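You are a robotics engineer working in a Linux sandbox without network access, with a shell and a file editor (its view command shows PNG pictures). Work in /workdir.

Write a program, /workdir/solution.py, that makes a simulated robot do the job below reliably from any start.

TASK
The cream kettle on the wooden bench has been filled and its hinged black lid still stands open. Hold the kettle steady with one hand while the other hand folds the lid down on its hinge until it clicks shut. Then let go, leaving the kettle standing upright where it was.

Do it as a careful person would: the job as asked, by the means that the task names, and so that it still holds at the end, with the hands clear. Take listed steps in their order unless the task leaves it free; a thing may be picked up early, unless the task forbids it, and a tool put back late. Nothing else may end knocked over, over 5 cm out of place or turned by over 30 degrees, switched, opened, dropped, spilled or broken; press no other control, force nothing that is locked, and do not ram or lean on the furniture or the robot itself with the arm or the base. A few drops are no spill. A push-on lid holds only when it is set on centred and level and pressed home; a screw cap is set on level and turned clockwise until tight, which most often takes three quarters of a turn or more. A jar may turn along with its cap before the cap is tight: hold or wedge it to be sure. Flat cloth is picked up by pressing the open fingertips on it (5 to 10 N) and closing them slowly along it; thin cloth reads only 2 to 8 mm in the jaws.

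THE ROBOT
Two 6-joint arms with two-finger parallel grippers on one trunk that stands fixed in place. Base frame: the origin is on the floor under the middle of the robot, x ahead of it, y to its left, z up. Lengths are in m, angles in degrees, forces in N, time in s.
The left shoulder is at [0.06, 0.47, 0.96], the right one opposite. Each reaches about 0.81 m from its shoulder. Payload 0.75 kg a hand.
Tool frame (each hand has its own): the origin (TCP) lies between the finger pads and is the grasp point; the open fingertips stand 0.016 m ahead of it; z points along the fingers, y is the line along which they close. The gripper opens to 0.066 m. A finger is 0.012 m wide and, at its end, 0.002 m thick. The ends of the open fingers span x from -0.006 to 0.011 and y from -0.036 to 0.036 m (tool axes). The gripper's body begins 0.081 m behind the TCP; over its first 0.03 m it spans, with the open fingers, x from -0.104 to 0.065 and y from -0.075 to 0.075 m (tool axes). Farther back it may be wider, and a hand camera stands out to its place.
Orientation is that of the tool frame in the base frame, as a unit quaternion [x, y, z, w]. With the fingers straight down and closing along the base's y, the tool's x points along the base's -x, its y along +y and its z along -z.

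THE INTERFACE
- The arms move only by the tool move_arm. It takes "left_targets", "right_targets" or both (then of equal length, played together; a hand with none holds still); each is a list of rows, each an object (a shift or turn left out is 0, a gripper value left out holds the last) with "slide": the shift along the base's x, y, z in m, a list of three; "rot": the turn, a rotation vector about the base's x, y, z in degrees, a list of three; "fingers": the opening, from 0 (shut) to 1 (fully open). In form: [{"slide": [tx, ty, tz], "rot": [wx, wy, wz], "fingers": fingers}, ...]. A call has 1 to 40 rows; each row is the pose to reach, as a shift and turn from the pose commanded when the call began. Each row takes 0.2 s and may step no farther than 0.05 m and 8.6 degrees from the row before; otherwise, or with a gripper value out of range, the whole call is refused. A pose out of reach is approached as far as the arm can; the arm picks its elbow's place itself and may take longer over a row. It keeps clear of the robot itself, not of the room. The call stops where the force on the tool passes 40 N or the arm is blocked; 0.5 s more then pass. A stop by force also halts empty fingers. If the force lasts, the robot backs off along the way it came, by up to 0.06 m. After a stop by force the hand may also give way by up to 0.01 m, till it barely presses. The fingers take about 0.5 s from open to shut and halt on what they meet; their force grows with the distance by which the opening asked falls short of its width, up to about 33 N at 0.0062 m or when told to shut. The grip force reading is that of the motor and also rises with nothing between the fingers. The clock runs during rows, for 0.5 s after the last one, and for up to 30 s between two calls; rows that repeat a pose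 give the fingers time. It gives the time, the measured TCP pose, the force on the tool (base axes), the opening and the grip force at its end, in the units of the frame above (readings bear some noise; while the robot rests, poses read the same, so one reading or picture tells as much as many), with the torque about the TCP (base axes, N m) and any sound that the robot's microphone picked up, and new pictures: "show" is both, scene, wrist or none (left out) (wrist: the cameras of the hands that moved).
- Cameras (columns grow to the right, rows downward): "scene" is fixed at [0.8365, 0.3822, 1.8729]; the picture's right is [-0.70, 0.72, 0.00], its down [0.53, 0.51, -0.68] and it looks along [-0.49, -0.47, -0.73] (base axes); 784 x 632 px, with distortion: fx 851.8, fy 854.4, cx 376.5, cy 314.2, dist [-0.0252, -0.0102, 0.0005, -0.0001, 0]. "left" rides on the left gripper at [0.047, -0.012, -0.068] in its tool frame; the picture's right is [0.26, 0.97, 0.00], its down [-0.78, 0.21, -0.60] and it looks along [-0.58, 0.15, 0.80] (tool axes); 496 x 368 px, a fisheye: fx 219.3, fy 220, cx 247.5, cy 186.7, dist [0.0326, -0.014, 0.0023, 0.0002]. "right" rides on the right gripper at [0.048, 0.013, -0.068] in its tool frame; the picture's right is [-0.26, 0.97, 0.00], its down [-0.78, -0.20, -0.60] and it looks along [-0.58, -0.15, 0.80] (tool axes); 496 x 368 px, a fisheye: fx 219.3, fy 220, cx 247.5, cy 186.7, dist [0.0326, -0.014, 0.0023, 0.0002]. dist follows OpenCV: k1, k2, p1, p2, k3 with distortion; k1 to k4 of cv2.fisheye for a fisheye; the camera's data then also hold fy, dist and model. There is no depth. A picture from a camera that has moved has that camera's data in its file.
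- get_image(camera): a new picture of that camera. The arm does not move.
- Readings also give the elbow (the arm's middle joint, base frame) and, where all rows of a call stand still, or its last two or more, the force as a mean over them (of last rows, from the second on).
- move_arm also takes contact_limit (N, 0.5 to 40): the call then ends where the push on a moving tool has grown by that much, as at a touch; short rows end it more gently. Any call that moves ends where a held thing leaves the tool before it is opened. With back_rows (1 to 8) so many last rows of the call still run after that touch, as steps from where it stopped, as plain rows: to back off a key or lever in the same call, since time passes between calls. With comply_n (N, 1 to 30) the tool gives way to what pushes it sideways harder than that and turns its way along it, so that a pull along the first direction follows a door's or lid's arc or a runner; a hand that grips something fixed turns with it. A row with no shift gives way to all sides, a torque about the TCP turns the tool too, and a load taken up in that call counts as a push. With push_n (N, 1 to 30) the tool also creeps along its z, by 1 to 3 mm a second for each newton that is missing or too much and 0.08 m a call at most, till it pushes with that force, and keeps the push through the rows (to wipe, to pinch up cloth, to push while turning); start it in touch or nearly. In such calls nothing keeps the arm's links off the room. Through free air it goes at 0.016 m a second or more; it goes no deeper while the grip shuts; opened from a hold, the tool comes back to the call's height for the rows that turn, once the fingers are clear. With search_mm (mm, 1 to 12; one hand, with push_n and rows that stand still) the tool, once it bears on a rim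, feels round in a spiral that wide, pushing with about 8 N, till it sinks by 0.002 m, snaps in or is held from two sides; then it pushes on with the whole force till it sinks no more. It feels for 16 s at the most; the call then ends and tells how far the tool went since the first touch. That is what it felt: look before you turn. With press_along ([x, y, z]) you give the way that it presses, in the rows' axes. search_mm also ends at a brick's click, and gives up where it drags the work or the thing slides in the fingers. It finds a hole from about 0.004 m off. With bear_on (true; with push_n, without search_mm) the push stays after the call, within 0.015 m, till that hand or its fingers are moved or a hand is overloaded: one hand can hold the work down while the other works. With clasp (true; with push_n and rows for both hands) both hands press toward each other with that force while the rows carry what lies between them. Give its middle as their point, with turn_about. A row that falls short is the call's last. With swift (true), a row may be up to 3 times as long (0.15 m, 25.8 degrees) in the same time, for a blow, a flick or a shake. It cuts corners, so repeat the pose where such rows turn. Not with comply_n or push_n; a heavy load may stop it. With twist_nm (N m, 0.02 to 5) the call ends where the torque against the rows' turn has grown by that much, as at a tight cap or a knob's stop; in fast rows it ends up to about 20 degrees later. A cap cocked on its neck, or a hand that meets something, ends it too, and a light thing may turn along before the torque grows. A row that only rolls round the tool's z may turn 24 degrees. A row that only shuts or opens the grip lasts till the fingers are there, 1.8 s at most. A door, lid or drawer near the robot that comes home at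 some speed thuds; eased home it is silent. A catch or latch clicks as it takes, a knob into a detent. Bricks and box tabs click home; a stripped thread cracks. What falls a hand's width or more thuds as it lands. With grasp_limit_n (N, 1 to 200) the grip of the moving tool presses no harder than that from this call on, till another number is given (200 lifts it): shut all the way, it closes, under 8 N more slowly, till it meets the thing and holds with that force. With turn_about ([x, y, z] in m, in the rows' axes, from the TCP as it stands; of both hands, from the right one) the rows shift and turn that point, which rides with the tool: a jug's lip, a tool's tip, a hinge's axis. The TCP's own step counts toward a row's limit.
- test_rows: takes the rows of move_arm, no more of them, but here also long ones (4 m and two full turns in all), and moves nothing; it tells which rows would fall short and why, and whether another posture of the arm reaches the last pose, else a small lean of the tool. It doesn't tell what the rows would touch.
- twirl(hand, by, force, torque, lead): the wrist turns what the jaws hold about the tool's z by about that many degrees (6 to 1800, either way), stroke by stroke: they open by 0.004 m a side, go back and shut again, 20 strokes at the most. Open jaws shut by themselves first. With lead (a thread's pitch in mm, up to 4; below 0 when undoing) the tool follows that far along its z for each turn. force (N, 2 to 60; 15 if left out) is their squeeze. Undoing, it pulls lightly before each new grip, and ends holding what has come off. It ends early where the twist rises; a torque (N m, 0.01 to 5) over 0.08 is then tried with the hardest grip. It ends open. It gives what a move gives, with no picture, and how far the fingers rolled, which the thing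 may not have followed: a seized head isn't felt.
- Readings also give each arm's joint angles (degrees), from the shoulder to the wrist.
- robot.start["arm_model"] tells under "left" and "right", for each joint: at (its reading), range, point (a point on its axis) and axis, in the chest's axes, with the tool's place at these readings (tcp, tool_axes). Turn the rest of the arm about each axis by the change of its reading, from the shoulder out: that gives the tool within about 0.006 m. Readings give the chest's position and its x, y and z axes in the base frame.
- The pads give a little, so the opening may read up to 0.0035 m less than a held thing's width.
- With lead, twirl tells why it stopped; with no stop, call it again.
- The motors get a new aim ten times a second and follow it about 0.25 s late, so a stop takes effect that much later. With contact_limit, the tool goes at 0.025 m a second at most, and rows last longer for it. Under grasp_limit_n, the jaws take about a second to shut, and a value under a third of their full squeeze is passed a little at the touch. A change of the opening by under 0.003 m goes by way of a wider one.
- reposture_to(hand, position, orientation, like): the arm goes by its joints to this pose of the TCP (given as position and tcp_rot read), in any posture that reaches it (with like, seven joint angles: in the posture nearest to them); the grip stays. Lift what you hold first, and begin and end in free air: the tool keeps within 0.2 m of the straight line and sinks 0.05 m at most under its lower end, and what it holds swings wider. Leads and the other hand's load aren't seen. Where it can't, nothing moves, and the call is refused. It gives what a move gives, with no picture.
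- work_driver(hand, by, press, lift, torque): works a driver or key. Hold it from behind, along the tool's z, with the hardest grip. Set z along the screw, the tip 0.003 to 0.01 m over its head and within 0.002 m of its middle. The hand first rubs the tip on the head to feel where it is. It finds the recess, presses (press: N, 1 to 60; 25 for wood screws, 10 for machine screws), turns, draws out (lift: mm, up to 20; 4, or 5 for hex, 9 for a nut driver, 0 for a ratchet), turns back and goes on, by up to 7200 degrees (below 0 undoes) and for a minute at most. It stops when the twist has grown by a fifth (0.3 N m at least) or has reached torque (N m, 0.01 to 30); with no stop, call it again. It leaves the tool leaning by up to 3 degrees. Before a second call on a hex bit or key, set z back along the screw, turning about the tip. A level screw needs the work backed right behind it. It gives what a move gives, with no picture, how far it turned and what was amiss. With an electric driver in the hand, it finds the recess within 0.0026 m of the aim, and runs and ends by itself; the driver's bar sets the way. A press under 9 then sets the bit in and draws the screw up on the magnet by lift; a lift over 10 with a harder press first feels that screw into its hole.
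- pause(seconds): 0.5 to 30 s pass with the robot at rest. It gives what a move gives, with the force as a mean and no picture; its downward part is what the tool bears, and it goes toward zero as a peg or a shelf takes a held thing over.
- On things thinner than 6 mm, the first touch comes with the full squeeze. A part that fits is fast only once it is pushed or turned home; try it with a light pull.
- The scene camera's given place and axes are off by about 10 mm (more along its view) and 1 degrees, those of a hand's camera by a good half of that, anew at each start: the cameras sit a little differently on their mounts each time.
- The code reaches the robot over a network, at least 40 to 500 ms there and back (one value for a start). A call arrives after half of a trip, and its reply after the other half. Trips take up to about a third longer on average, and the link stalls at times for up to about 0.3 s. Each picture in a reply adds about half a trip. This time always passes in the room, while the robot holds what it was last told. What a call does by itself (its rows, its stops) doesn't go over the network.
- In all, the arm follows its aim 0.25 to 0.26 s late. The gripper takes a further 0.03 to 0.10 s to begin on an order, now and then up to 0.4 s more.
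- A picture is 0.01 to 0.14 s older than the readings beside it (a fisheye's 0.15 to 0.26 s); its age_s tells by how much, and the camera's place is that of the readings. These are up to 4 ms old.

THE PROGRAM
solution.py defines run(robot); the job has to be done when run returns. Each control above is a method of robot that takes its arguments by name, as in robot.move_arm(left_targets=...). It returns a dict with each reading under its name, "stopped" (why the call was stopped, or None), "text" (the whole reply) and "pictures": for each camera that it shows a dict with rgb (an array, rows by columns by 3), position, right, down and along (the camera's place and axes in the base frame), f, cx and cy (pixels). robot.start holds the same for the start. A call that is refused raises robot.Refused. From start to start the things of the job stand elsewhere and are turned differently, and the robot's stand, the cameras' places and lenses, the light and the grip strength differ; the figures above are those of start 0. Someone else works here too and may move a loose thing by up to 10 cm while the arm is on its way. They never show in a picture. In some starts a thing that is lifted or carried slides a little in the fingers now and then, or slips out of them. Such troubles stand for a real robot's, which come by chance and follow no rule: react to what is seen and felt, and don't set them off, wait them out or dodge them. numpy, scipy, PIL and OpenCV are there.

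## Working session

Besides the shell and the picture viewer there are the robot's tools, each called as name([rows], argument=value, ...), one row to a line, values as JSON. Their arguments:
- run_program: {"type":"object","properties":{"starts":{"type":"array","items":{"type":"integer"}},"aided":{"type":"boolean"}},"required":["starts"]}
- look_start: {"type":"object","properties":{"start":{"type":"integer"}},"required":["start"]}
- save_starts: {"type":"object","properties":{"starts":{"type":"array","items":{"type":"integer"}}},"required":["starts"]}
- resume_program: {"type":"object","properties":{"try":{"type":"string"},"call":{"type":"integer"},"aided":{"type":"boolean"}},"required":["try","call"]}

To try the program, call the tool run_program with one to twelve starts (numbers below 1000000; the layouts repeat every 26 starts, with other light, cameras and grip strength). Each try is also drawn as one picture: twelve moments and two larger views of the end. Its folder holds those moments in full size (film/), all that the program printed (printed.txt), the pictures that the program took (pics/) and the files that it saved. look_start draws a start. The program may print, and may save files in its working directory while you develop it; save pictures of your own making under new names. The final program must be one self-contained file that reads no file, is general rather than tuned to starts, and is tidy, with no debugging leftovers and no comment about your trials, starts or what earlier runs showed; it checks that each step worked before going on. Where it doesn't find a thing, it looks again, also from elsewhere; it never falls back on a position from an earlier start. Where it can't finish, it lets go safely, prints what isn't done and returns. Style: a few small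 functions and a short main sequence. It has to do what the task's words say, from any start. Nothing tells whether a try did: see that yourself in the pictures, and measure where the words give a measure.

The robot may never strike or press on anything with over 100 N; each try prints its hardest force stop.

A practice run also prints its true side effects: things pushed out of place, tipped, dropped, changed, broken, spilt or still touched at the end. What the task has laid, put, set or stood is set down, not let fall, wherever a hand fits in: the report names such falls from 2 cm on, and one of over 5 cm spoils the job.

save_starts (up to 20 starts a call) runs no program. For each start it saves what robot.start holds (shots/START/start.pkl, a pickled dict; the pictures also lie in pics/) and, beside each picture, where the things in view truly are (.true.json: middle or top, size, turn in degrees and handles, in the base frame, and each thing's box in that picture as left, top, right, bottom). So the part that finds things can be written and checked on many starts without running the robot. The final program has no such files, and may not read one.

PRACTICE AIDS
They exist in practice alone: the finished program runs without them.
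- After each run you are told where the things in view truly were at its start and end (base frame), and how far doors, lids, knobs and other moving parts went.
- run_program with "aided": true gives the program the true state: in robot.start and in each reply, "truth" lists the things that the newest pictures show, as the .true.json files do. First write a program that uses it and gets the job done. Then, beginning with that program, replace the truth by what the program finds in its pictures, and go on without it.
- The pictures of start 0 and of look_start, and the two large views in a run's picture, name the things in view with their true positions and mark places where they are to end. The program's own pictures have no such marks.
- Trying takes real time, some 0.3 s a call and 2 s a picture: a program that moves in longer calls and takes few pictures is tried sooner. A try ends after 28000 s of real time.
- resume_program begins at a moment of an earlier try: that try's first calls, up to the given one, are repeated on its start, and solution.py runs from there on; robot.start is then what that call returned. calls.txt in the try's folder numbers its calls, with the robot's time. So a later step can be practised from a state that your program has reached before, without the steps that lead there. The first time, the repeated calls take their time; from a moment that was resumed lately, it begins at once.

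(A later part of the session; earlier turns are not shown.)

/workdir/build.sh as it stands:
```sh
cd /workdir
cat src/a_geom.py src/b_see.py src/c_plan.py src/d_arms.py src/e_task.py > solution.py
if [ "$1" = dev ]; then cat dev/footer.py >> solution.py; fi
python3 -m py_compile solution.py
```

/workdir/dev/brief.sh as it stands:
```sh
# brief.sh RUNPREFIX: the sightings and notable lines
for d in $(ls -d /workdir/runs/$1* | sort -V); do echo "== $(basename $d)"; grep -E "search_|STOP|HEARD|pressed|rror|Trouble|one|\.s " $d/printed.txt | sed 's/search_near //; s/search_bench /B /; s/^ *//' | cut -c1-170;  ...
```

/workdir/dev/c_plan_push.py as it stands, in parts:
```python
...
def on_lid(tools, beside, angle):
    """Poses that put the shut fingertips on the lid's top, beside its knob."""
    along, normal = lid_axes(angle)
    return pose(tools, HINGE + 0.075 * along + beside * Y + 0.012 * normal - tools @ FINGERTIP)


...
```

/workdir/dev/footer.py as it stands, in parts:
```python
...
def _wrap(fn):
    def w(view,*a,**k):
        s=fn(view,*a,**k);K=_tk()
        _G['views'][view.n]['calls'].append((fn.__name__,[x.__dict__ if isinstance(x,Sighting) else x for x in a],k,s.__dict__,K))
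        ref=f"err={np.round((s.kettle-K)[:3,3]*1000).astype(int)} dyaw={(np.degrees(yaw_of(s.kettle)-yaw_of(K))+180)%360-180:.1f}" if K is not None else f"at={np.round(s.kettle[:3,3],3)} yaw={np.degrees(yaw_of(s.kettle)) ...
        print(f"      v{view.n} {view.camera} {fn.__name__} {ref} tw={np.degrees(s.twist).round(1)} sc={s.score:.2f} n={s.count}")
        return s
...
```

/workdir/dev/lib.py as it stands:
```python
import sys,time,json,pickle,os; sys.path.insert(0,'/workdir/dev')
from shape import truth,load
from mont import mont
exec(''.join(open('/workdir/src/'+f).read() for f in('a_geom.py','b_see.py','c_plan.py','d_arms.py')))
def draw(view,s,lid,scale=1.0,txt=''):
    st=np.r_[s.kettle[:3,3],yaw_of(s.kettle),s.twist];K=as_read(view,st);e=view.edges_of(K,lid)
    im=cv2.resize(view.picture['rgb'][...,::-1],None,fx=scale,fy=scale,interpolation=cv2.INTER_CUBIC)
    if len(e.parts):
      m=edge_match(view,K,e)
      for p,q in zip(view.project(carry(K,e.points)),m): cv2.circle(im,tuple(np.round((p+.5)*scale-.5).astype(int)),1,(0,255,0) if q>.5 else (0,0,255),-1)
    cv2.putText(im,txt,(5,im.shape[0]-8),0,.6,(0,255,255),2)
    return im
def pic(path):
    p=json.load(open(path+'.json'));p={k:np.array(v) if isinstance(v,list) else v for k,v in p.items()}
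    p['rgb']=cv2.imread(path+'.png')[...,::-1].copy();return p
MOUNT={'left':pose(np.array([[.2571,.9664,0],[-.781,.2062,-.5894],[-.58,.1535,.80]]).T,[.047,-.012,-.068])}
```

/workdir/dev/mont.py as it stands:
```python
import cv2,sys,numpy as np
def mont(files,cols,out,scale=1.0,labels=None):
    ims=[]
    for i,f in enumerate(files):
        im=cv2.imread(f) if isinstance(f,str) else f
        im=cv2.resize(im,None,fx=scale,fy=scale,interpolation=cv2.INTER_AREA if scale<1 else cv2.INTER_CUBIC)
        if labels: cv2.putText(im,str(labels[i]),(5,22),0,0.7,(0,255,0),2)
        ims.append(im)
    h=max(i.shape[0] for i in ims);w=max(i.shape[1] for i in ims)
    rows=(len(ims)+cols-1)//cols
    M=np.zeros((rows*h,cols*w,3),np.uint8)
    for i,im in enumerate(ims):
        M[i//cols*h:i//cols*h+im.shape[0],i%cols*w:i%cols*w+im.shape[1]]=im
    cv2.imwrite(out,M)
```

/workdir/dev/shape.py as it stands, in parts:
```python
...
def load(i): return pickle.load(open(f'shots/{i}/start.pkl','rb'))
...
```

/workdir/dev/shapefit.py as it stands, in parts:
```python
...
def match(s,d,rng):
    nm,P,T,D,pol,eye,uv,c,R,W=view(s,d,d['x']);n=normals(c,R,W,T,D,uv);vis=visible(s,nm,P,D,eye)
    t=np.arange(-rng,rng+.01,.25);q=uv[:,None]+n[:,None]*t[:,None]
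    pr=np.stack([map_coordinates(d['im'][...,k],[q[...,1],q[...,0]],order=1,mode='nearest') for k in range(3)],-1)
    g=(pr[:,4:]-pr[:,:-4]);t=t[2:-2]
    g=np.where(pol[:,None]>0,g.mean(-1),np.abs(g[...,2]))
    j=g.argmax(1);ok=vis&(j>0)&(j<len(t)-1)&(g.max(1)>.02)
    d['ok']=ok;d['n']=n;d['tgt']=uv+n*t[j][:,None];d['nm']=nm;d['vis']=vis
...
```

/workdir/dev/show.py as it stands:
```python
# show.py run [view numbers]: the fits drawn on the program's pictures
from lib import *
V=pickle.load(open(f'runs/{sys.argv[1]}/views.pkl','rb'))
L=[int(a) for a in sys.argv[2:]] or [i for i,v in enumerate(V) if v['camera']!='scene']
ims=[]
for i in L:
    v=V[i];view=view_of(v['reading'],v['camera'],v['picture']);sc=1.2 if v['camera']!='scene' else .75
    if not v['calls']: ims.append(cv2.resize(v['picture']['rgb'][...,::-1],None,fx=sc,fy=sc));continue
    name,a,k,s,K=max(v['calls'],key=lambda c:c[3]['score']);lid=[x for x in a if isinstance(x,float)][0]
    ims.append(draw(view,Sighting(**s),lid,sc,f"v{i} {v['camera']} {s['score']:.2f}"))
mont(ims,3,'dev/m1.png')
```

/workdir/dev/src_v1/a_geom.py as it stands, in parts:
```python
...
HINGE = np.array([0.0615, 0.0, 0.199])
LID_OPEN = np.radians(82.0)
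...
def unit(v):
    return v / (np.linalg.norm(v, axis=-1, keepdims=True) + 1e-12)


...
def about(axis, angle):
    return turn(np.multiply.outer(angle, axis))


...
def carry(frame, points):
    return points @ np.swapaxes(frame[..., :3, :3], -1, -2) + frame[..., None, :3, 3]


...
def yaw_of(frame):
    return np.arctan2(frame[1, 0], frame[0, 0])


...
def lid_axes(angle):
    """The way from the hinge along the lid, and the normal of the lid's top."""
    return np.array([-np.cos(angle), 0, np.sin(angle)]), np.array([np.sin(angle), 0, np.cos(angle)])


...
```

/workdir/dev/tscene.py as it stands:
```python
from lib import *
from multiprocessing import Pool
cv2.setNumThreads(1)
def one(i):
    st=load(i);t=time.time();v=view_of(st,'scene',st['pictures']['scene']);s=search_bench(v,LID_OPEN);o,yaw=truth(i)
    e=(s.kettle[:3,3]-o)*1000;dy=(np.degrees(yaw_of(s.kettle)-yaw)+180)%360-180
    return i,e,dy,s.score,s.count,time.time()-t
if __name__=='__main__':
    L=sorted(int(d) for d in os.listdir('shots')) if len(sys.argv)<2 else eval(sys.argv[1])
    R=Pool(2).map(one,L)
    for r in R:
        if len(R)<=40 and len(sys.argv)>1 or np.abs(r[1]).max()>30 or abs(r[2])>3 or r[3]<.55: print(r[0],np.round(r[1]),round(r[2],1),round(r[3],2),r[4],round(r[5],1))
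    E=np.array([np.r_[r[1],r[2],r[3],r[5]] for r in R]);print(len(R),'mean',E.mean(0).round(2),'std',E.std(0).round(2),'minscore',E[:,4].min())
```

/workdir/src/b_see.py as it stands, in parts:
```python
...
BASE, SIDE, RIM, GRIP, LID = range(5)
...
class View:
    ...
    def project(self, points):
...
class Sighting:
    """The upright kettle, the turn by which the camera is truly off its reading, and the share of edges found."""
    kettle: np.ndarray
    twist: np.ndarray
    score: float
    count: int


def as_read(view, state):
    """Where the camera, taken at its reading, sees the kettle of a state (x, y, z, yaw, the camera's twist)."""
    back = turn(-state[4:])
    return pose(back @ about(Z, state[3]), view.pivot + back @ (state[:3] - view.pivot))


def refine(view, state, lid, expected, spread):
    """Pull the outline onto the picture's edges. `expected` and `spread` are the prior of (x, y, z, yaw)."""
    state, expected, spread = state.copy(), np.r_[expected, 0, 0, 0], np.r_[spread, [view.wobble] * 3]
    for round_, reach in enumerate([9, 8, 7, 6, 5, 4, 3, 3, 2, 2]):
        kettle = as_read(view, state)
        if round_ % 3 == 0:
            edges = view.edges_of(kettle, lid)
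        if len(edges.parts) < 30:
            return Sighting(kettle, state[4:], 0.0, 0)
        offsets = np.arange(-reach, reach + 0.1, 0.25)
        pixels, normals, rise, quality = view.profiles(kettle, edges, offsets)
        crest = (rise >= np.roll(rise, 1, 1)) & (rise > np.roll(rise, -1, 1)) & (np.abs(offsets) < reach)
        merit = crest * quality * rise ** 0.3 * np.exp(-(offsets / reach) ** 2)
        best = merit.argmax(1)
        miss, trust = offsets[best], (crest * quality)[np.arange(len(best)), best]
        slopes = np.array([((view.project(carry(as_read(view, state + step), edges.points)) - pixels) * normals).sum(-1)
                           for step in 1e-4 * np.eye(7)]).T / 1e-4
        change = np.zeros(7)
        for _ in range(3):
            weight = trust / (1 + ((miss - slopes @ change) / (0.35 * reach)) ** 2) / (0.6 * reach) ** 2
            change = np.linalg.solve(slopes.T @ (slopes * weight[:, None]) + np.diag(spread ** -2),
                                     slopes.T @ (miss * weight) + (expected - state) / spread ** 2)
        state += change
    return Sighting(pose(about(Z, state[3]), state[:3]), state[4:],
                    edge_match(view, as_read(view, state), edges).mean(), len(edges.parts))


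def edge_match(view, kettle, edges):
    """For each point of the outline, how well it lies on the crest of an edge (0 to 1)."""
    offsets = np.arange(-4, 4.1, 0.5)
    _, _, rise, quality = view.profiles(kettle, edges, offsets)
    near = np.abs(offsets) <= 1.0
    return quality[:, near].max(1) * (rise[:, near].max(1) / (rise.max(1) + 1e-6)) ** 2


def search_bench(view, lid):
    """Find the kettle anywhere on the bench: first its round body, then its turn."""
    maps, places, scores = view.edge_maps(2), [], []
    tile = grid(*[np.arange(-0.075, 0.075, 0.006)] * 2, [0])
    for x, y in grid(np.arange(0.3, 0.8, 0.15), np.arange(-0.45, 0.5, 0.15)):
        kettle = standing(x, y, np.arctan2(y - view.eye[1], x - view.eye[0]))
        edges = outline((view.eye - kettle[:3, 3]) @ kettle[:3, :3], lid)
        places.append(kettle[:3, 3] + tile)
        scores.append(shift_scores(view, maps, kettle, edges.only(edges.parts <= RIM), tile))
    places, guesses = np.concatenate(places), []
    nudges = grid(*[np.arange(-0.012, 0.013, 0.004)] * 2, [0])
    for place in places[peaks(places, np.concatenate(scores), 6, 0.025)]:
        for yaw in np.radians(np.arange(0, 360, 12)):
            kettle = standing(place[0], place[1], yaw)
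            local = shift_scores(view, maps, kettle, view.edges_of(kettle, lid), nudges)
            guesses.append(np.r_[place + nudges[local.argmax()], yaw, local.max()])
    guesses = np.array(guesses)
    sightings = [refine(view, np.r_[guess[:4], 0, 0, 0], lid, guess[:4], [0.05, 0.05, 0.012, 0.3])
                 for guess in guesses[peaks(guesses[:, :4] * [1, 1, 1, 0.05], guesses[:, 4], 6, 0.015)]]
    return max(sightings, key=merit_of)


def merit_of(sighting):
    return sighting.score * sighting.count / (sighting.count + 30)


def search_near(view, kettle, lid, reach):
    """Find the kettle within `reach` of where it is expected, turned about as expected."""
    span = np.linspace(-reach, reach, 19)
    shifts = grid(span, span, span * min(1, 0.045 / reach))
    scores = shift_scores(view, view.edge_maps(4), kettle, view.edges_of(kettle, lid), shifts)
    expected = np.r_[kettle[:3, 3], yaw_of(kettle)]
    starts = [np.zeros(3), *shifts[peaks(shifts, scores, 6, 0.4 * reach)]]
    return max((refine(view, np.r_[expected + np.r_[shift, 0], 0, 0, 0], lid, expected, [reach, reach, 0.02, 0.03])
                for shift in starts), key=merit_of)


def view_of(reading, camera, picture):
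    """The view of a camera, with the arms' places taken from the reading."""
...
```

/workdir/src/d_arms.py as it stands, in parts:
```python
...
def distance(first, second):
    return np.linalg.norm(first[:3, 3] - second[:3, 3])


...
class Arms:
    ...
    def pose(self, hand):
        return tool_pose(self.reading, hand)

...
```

```bash
cd /workdir && sh dev/brief.sh 009 | grep -v "v11\|HEARD"
```

```text
== 009_start2
v0 scene B err=[18  5  5] dyaw=0.4 tw=[ 0.2  0.4 -0. ] sc=0.92 n=185
v1 scene B err=[18  7  5] dyaw=0.4 tw=[ 0.3  0.4 -0. ] sc=0.92 n=185
v2 left err=[-2 -3 -1] dyaw=-0.2 tw=[ 0.1 -0.7  2.5] sc=0.74 n=187
v3 left err=[-4 -1  1] dyaw=-0.6 tw=[ 0.  -0.5  1.9] sc=0.76 n=165
v4 left err=[-4  1  4] dyaw=-1.0 tw=[-0.5 -0.2  1.5] sc=0.71 n=127
t= 36.2 L672:take_handle.s l e=[1 0 1] r=0.2 F=[-12   6   1] g=0.0198
v5 right err=[ 0 -4 -3] dyaw=0.2 tw=[0.1 0.3 0.9] sc=0.77 n=172
v6 right err=[ 0 -4 -1] dyaw=-0.1 tw=[0.  0.1 1.2] sc=0.81 n=136
v7 right err=[ 0 -4  1] dyaw=-0.4 tw=[ 0.2 -0.   1.2] sc=0.70 n=110
t= 60.1 L685:fold_lid.s r e=[-1  0  0] r=0.3 F=[ 3 15  2] g=0.041 K[0.389, 0.018] 78.0 tilt0 lid 81.8
v9 right err=[-1 -5 -1] dyaw=-0.3 tw=[ 0.1 -0.2  0.8] sc=0.77 n=166
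pressed [ 0.0002 -0.0005 -0.0007] ["right joints allow a turn about the tool's z of: [70.0, -270.0]"]
v10 right err=[-1 -5 -1] dyaw=-0.6 tw=[ 0.  -0.2  1.1] sc=0.65 n=150
t= 99.6 L719:run.s l e=[0 0 0] r=0.3 F=[-8  4  1] g=0.066
== 009_start3
v0 scene B err=[ -2 -10 -13] dyaw=0.1 tw=[-0.6 -1.  -0. ] sc=0.79 n=202
v1 scene B err=[ -2 -10 -13] dyaw=0.1 tw=[-0.6 -0.9 -0. ] sc=0.79 n=202
v2 left err=[-15  -6 -22] dyaw=-0.6 tw=[-1.9 -2.4  3. ] sc=0.73 n=98
v3 left err=[-17  -4 -20] dyaw=-1.2 tw=[-1.1 -1.6  2.5] sc=0.86 n=66
v4 left err=[-17  -4 -15] dyaw=-1.6 tw=[-3.  -1.   1.7] sc=0.77 n=45
t= 32.4 L672:take_handle.s l e=[3 0 1] r=1.1 F=[-8  6  2] g=0.021 K[0.458, 0.023] 21.0 tilt0 lid 82.0
v5 right err=[ 9 -5  1] dyaw=-0.9 tw=[-2.  -2.4  0.2] sc=0.76 n=162
v6 right err=[ 4 -7  1] dyaw=-1.2 tw=[-2.9 -2.6  1.2] sc=0.87 n=102
v7 right err=[ 7 -5  2] dyaw=-1.5 tw=[-2.7 -3.3  1.1] sc=0.86 n=68
t= 57.7 L685:fold_lid.s r e=[0 0 0] r=0.3 F=[20 14  6] g=0.0409 K[0.459, 0.023] 21.0 tilt0 lid 81.7
v9 right err=[ 6 -4  7] dyaw=-1.1 tw=[-0.6 -2.1 -0.4] sc=0.69 n=130
pressed [0.0012 0.0007 0.0008] ["right joints allow a turn about the tool's z of: [270.0, -70.0]"]
v10 right err=[12 -1  9] dyaw=-1.0 tw=[ 0.  -3.2 -0.4] sc=0.72 n=117
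t= 97.8 L719:run.s l e=[-1  0 -1] r=1.1 F=[ 8 -3  4] g=0.0556
== 009_start4
v0 scene B err=[-1 -4  5] dyaw=0.9 tw=[ 0.8 -0.2  0. ] sc=0.83 n=185
v1 scene B err=[-5 -4  7] dyaw=0.9 tw=[0.8 0.1 0. ] sc=0.83 n=186
v2 left err=[-10  -2  -2] dyaw=0.4 tw=[ 1.3 -0.6  1.9] sc=0.73 n=160
v3 left err=[-13  -3  -1] dyaw=0.1 tw=[ 1.1 -0.5  1.5] sc=0.76 n=136
v4 left err=[-14  -4   1] dyaw=-0.2 tw=[ 0.8 -0.6  1.1] sc=0.63 n=97
t= 32.1 L672:take_handle.s l e=[2 2 0] r=0.3 F=[-6  9  3] g=0.0229 K[0.469, 0.082] 147.0 tilt0 lid 81.8
v5 right err=[ -2 -10   1] dyaw=0.0 tw=[-0.6  1.4 -0.5] sc=0.82 n=195
v6 right err=[-3 -7  0] dyaw=0.0 tw=[-0.6  2.1 -0.1] sc=0.74 n=120
v7 right err=[ 2 -6  8] dyaw=-0.6 tw=[ 1.  -0.6  2.5] sc=0.71 n=96
t= 52.6 L685:fold_lid.s r e=[0 0 0] r=0.1 F=[-14 -13  -4] g=0.031 K[0.469, 0.081] 147.0 tilt0 lid 79.8
v9 right err=[-2 -7  2] dyaw=0.2 tw=[ 0.2  1.5 -0.8] sc=0.59 n=109
pressed [0.0008 0.0008 0.0024] ["right joints allow a turn about the tool's z of: [200.0, -140.0]"]
v10 right err=[-2  2  5] dyaw=0.4 tw=[ 1.2  2.  -0.5] sc=0.68 n=166
t= 90.7 L719:run.s l e=[0 0 0] r=0.2 F=[-1  0 -2] g=0.0659
== 009_start24
v0 scene B err=[ 13  14 -22] dyaw=0.5 tw=[ 0.7 -0.1 -0. ] sc=0.89 n=200
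v1 scene B err=[ 13  13 -22] dyaw=0.5 tw=[ 0.7 -0.1 -0. ] sc=0.90 n=220
v2 right err=[ 3  8 -6] dyaw=0.5 tw=[-1.2  3.5  0.1] sc=0.89 n=78
v3 right err=[-1  9 -3] dyaw=0.5 tw=[-0.2  4.5 -0.3] sc=0.90 n=57
v4 right err=[-2  6 -1] dyaw=0.2 tw=[-0.2  4.9  1.1] sc=0.85 n=39
t= 30.0 L672:take_handle.s r e=[-1  1  0] r=1.1 F=[3 0 0] g=0.0192 K[0.441, -0.104] 7.0 tilt0 lid 81.9
v5 left err=[-3  1 13] dyaw=-0.4 tw=[-2.   0.  -0.1] sc=0.70 n=187
v6 left err=[-5 12  3] dyaw=-1.3 tw=[ 0.3  1.3 -0.2] sc=0.68 n=108
v7 left err=[-6  9  2] dyaw=-0.8 tw=[ 0.4  1.7 -2.1] sc=0.68 n=104
t= 47.5 L685:fold_lid.s l e=[0 0 0] r=0.0 F=[ 12 -11   3] g=0.0351 K[0.441, -0.104] 8.0 tilt0 lid 78.7
v9 left err=[-10   7   4] dyaw=0.1 tw=[-1.1  1.4 -1.3] sc=0.64 n=121
pressed [ 0.0006 -0.001  -0.0043] ["left joints allow a turn about the tool's z of: [100.0, -240.0]"]
v10 left err=[-8 10  9] dyaw=-0.1 tw=[-1.1  1.2  0.5] sc=0.64 n=156
t= 80.0 L719:run.s r e=[1 1 3] r=1.5 F=[-13  -5  -5] g=0.0559
```

```bash
cd /workdir && cat src/e_task.py && ls runs
```

```text
# ---------------------------------------------------------------- the job

def aimed(sighting, poses):
    """Poses in the kettle's frame as the hand that made the sighting has to read them."""
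    poses = sighting.kettle @ poses
    return pose(turn(-sighting.twist) @ poses[..., :3, :3], poses[..., :3, 3])


def look(arms, hand, kettle, lid, reach):
    seen = search_near(arms.view(hand), kettle, lid, reach)
    require(seen.score > 0.3, f"the {hand} hand does not see the kettle where it was")
    return seen


def take_handle(arms, plan, kettle):
    hand = plan.holder
    seen = look(arms, hand, kettle, LID_OPEN, 0.07)
    arms.way_back[hand].append(aimed(seen, plan.reach[0]))
    arms.creep(hand, aimed(seen, plan.reach[1]), 0.05)
    seen = look(arms, hand, seen.kettle, LID_OPEN, 0.02)
    arms.way_back[hand].append(aimed(seen, plan.reach[1]))
    arms.creep(hand, aimed(seen, plan.reach[2]))
    seen = look(arms, hand, seen.kettle, LID_OPEN, 0.02)
    arms.set_gap(hand, 0)
    require(0.010 < arms.gap(hand) < 0.034, "the handle is not between the fingers")


def fold_lid(arms, plan, kettle):
    hand = OTHER[plan.holder]
    seen = look(arms, hand, kettle, LID_OPEN, 0.07)
    arms.way_back[hand].append(aimed(seen, plan.fold[0]))
    arms.creep(hand, aimed(seen, plan.fold[1]), 0.05)
    seen = look(arms, hand, seen.kettle, LID_OPEN, 0.025)
    arms.creep(hand, aimed(seen, plan.fold[2]))
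    look(arms, hand, seen.kettle, LID_OPEN, 0.02)
    arms.creep(hand, aimed(seen, plan.fold[3]), 0.006)
    arms.set_gap(hand, plan.fold_gap)
    for goal in aimed(seen, plan.fold[4:-1]):
        arms.move({hand: goal}, 0.006)
    arms.view(hand)
    arms.creep(hand, aimed(seen, plan.fold[-1]), 0.015)
    return seen


def press_lid(arms, plan, kettle, seen):
    hand = OTHER[plan.holder]
    holding = arm_balls(plan.holder, kettle @ plan.reach[-1], 2 * HANDLE_RADIUS)
    aside, above, touching = aimed(seen, press(hand, kettle, plan.fold[-1], holding))
    arms.move({hand: aside}, 0.015, gaps={hand: 0})
    seen = look(arms, hand, seen.kettle, 0.0, 0.02)
    arms.creep(hand, above, 0.05)
    arms.creep(hand, shifted(touching, 0.012 * Z))
    arms.move({hand: arms.pose(hand)}, rows=15, push_n=5, press_along=[0, 0, -1])
    print("pressed", (arms.pose(hand) - touching)[:3, 3].round(4), [l for l in arms.reading["text"].splitlines() if not l.startswith(("left_", "right_", "chest", "clock"))])
    arms.creep(hand, above)
    arms.move({hand: arms.way_back[hand].pop()})
    look(arms, hand, seen.kettle, 0.0, 0.07)


def run(robot):
    arms = Arms(robot)
    kettle = search_bench(arms.view("scene"), LID_OPEN).kettle
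    plan = make_plan(kettle)
    h, f = plan.holder, OTHER[plan.holder]
    arms.move({h: kettle @ plan.reach[0], f: kettle @ plan.fold[0]}, gaps={h: plan.gap})
    again = search_bench(arms.view("scene"), LID_OPEN).kettle
    require(distance(again, kettle) < 0.02, "moved")
    take_handle(arms, plan, kettle)
    seen = fold_lid(arms, plan, kettle)
    press_lid(arms, plan, kettle, seen)
    arms.set_gap(h, plan.gap)
    arms.creep(h, arms.way_back[h].pop())
    arms.move({h: arms.way_back[h].pop()})
    arms.move(arms.home)
    search_bench(arms.view("scene"), 0.0)
003_start0
004_start0
006_start0
006_start9
007_start1
007_start10
008_start1
008_start10
009_start2
009_start24
009_start3
009_start4
```

```bash
cd /workdir && OMP_NUM_THREADS=1 python3 dev/show.py 009_start24 1 2 3 4 5 6
```

```text
(no output)
```

View /workdir/dev/m1.png

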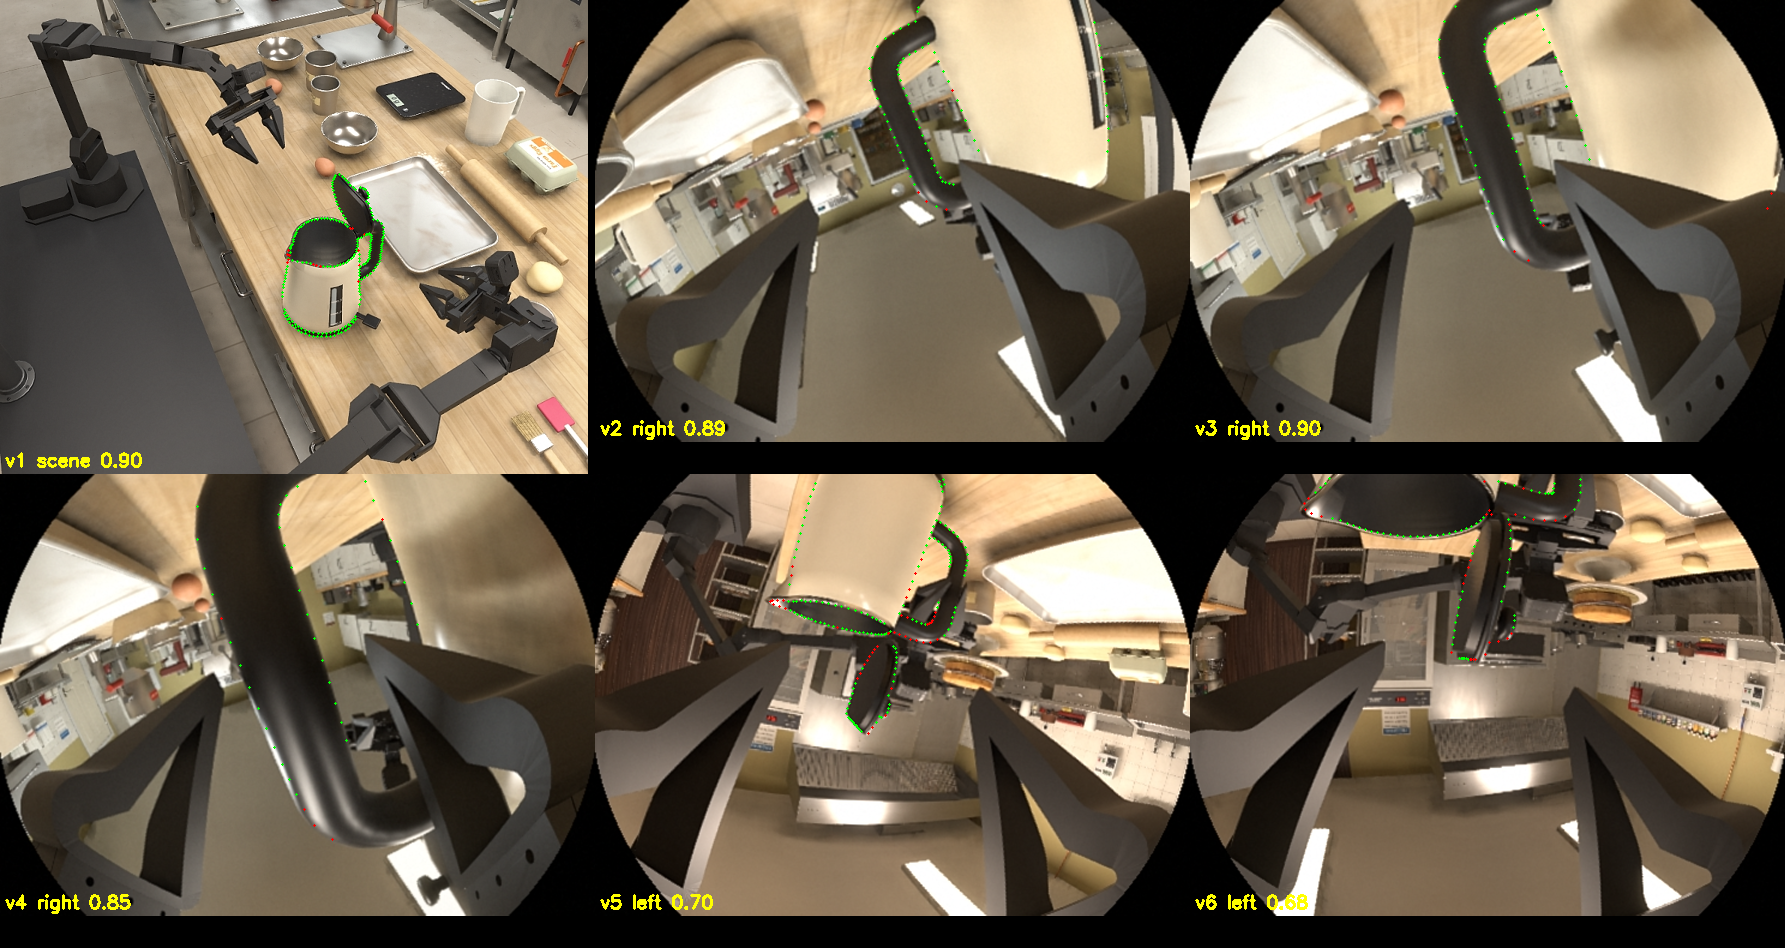

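```bash
cd /workdir && python3 - <<'E'
p='src/b_see.py';s=open(p).read()
s=s.replace('''    """The upright kettle, the turn by which the camera is truly off its reading, and the share of edges found."""
    kettle: np.ndarray
    twist: np.ndarray
    score: float
    count: int
''','''    """The upright kettle with its lid's angle, and the turn by which the camera is truly off its reading."""
    kettle: np.ndarray
    lid: float
    twist: np.ndarray
    score: float = 0.0          # the share of the outline that lies on edges, less where little of it is in view
    lid_score: float = 0.0      # the same for the lid alone
''')
s=s.replace('''        if len(edges.parts) < 30:
            return Sighting(kettle, state[4:], 0.0, 0)
''','''        if len(edges.parts) < 25:
            return Sighting(kettle, lid, state[4:])
''')
s=s.replace('''    return Sighting(pose(about(Z, state[3]), state[:3]), state[4:],
                    edge_match(view, as_read(view, state), edges).mean(), len(edges.parts))
''','''    match, on_lid = edge_match(view, as_read(view, state), edges), edges.parts == LID
    return Sighting(pose(about(Z, state[3]), state[:3]), lid, state[4:],
                    match.sum() / (len(match) + 20), match[on_lid].sum() / (on_lid.sum() + 3))
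''')
s=s.replace('''    return max(sightings, key=merit_of)


def merit_of(sighting):
    return sighting.score * sighting.count / (sighting.count + 30)
''','''    return best_of(sightings)


def best_of(sightings):
    return max(sightings, key=lambda sighting: sighting.score)
''')
s=s.replace('''    return max((refine(view, np.r_[expected + np.r_[shift, 0], 0, 0, 0], lid, expected, [reach, reach, 0.02, 0.03])
                for shift in starts), key=merit_of)
''','''    return best_of(refine(view, np.r_[expected + np.r_[shift, 0], 0, 0, 0], lid, expected, [reach, reach, 0.02, 0.03])
                   for shift in starts)
''')
open(p,'w').write(s)
p='dev/footer.py';s=open(p).read()
s=s.replace("n={s.count}","lid={np.degrees(s.lid):.0f}:{s.lid_score:.2f}")
open(p,'w').write(s)
p='dev/show.py';s=open(p).read()
s=s.replace("draw(view,Sighting(**s),","draw(view,Sighting(s['kettle'],lid,s['twist']),")
open(p,'w').write(s)
p='dev/tscene.py';s=open(p).read()
s=s.replace("s.score,s.count,","s.score,round(s.lid_score,2),")
open(p,'w').write(s)
E
cat > dev/tscores.py <<'E'
# right fits, wrong fits and lid scores on the stored views
from lib import *
import glob
from multiprocessing import Pool
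cv2.setNumThreads(1)
def one(run):
    V=pickle.load(open(run+'/views.pkl','rb'));out=[];rng=np.random.default_rng(1)
    for i,v in enumerate(V):
        if not v['calls']: continue
        name,a,k,s,K=max(v['calls'],key=lambda c:c[3]['score']);lid=[x for x in a if isinstance(x,float)][0]
        view=view_of(v['reading'],v['camera'],v['picture']);K=s['kettle']
        if v['camera']=='scene':
            if i<2: continue
            o,c=search_bench(view,LID_OPEN),search_bench(view,0.0)
            out.append(f"v{i} scene lid{np.degrees(lid):.0f} open:{o.score:.2f}/{o.lid_score:.2f} d={distance(o.kettle,K):.3f} shut:{c.score:.2f}/{c.lid_score:.2f}");continue
        if i in(4,7,8,9): continue
        reach=.07 if i in(2,5,10) else .025
        o,c=search_near(view,K,LID_OPEN,reach),search_near(view,K,0.0,reach)
        good=[];bad=[]
        for t in range(4):
            d=np.r_[unit(rng.normal(size=2))*reach*.8,rng.normal()*reach*.25]
            r=search_near(view,pose(about(Z,rng.normal()*.035)@K[:3,:3],K[:3,3]+d),lid,reach);good.append(f"{distance(r.kettle,K)*1000:.0f}")
            d=np.r_[unit(rng.normal(size=2))*(reach+.05),0]
            r=search_near(view,pose(about(Z,rng.normal()*.2)@K[:3,:3],K[:3,3]+d),lid,reach);bad.append(f"{r.score:.2f}@{distance(r.kettle,K)*1000:.0f}")
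        out.append(f"v{i} lid{np.degrees(lid):.0f} open:{o.score:.2f}/{o.lid_score:.2f} shut:{c.score:.2f}/{c.lid_score:.2f} back={','.join(good)} far={' '.join(bad)}")
    return run+'\n  '+'\n  '.join(out)
if __name__=='__main__':
    for r in Pool(2).map(one,sorted(sum((glob.glob(f'runs/{a}*') for a in sys.argv[1:]),[]))): print(r)
E
time OMP_NUM_THREADS=1 python3 dev/tscores.py 008 009
```

```text
runs/008_start1
  v2 lid82 open:0.65/0.50 shut:0.70/0.16 back=9,1,1,19 far=0.23@69 0.66@7 0.31@64 0.31@53
  v3 lid82 open:0.67/0.52 shut:0.68/0.05 back=5,1,1,3 far=0.25@64 0.23@53 0.24@50 0.23@45
  v5 lid82 open:0.70/0.73 shut:0.53/0.20 back=1,2,4,4 far=0.21@117 0.70@5 0.27@37 0.63@36
  v6 lid82 open:0.66/0.66 shut:0.46/0.42 back=0,3,3,4 far=0.23@73 0.28@59 0.15@56 0.23@100
  v10 lid0 open:0.47/0.05 shut:0.61/0.52 back=1,11,2,1 far=0.31@70 0.28@139 0.61@10 0.32@70
  v11 scene lid0 open:0.54/0.01 d=0.018 shut:0.78/0.82
runs/008_start10
  v2 lid82 open:0.65/0.47 shut:0.62/0.69 back=11,1,3,22 far=0.65@24 0.46@34 0.32@16 0.33@48
  v3 lid82 open:0.63/0.55 shut:0.66/0.17 back=5,0,1,3 far=0.23@72 0.17@70 0.14@98 0.28@58
  v5 lid82 open:0.64/0.76 shut:0.47/0.28 back=1,2,5,5 far=0.39@22 0.33@76 0.33@39 0.39@26
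  v6 lid82 open:0.55/0.67 shut:0.51/0.59 back=0,3,2,10 far=0.25@36 0.22@98 0.32@54 0.44@24
  v10 lid0 open:0.40/0.04 shut:0.54/0.47 back=1,6,2,2 far=0.24@132 0.34@18 0.39@16 0.24@162
  v11 scene lid0 open:0.57/0.11 d=0.016 shut:0.66/0.62
runs/009_start2
  v2 lid82 open:0.67/0.69 shut:0.63/0.03 back=12,2,5,23 far=0.25@63 0.27@43 0.32@33 0.53@23
  v3 lid82 open:0.68/0.68 shut:0.65/0.01 back=6,0,1,3 far=0.25@59 0.21@92 0.31@22 0.39@31
  v5 lid82 open:0.69/0.82 shut:0.54/0.26 back=2,1,3,3 far=0.68@25 0.21@188 0.67@12 0.22@172
  v6 lid82 open:0.71/0.80 shut:0.48/0.33 back=0,2,2,4 far=0.22@74 0.28@59 0.22@55 0.14@65
  v10 lid0 open:0.48/0.03 shut:0.57/0.41 back=0,12,3,2 far=0.48@18 0.31@202 0.26@149 0.34@69
  v11 scene lid0 open:0.61/0.02 d=0.008 shut:0.76/0.61
runs/009_start24
  v2 lid82 open:0.71/0.00 shut:0.71/0.00 back=8,1,2,15 far=0.20@45 0.31@47 0.33@178 0.34@196
  v3 lid82 open:0.66/0.00 shut:0.66/0.00 back=4,2,3,3 far=0.28@82 0.17@59 0.26@49 0.24@109
  v5 lid82 open:0.64/0.63 shut:0.53/0.37 back=2,1,4,4 far=0.57@29 0.64@8 0.34@40 0.26@97
  v6 lid82 open:0.60/0.61 shut:0.36/0.30 back=5,3,3,4 far=0.26@35 0.18@97 0.28@72 0.34@93
  v10 lid0 open:0.50/0.17 shut:0.56/0.39 back=7,7,4,7 far=0.33@97 0.38@49 0.55@12 0.22@138
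  v11 scene lid0 open:0.62/0.15 d=0.025 shut:0.76/0.62
runs/009_start3
  v2 lid82 open:0.61/0.00 shut:0.61/0.01 back=10,2,5,18 far=0.17@180 0.20@66 0.30@168 0.32@180
  v3 lid82 open:0.66/0.00 shut:0.66/0.00 back=6,0,0,2 far=0.29@43 0.24@56 0.29@33 0.60@30
  v5 lid82 open:0.67/0.80 shut:0.50/0.23 back=2,1,4,4 far=0.67@29 0.67@6 0.66@16 0.55@24
  v6 lid82 open:0.73/0.84 shut:0.38/0.43 back=1,2,2,4 far=0.17@88 0.18@113 0.30@82 0.30@47
  v10 lid0 open:0.46/0.09 shut:0.61/0.63 back=0,12,8,2 far=0.46@17 0.44@20 0.57@10 0.26@76
  v11 scene lid0 open:0.60/0.17 d=0.006 shut:0.72/0.68
runs/009_start4
  v2 lid82 open:0.65/0.72 shut:0.63/0.04 back=10,1,3,20 far=0.25@195 0.65@8 0.65@2 0.65@19
  v3 lid82 open:0.67/0.74 shut:0.63/0.25 back=5,0,1,3 far=0.17@82 0.22@52 0.22@57 0.13@90
  v5 lid82 open:0.74/0.77 shut:0.61/0.25 back=2,2,4,5 far=0.71@28 0.74@7 0.71@14 0.74@35
  v6 lid82 open:0.64/0.59 shut:0.45/0.46 back=0,3,3,11 far=0.51@24 0.28@102 0.44@48 0.32@67
  v10 lid0 open:0.52/0.09 shut:0.61/0.31 back=0,12,2,2 far=0.36@63 0.34@63 0.61@10 0.32@157
  v11 scene lid0 open:0.52/0.00 d=0.021 shut:0.61/0.35
real	2m39.850s
user	4m39.499s
sys	0m12.791s
```

```bash
cd /workdir && cat > dev/zoom.py <<'E'
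from lib import *
ims=[]
for a in sys.argv[1:]:
    run,i=a.split(':');v=pickle.load(open(f'runs/{run}/views.pkl','rb'))[int(i)]
    view=view_of(v['reading'],v['camera'],v['picture'])
    name,ar,k,s,K=max(v['calls'],key=lambda c:c[3]['score']);lid=[x for x in ar if isinstance(x,float)][0]
    s=search_near(view,s['kettle'],lid,.02)
    view.picture=dict(view.picture,rgb=(255*(view.picture['rgb']/255.)**.6).astype(np.uint8))
    im=draw(view,s,lid,3.0)
    c=view.project(carry(as_read(view,np.r_[s.kettle[:3,3],yaw_of(s.kettle),s.twist]),np.array([HINGE+.035*lid_axes(lid)[0]-.02*X])))[0]*3
    x,y=int(np.clip(c[0]-300,0,im.shape[1]-600)),int(np.clip(c[1]-300,0,im.shape[0]-600))
    im=im[y:y+600,x:x+600].copy();cv2.putText(im,f'{a} {s.score:.2f}',(5,590),0,.6,(0,255,255),2);ims.append(im)
mont(ims,3,'dev/m1.png')
E
OMP_NUM_THREADS=1 python3 dev/zoom.py 006_start0:6 006_start0:7 008_start10:7 009_start4:7 009_start24:7 009_start2:7
```

```text
(no output)
```

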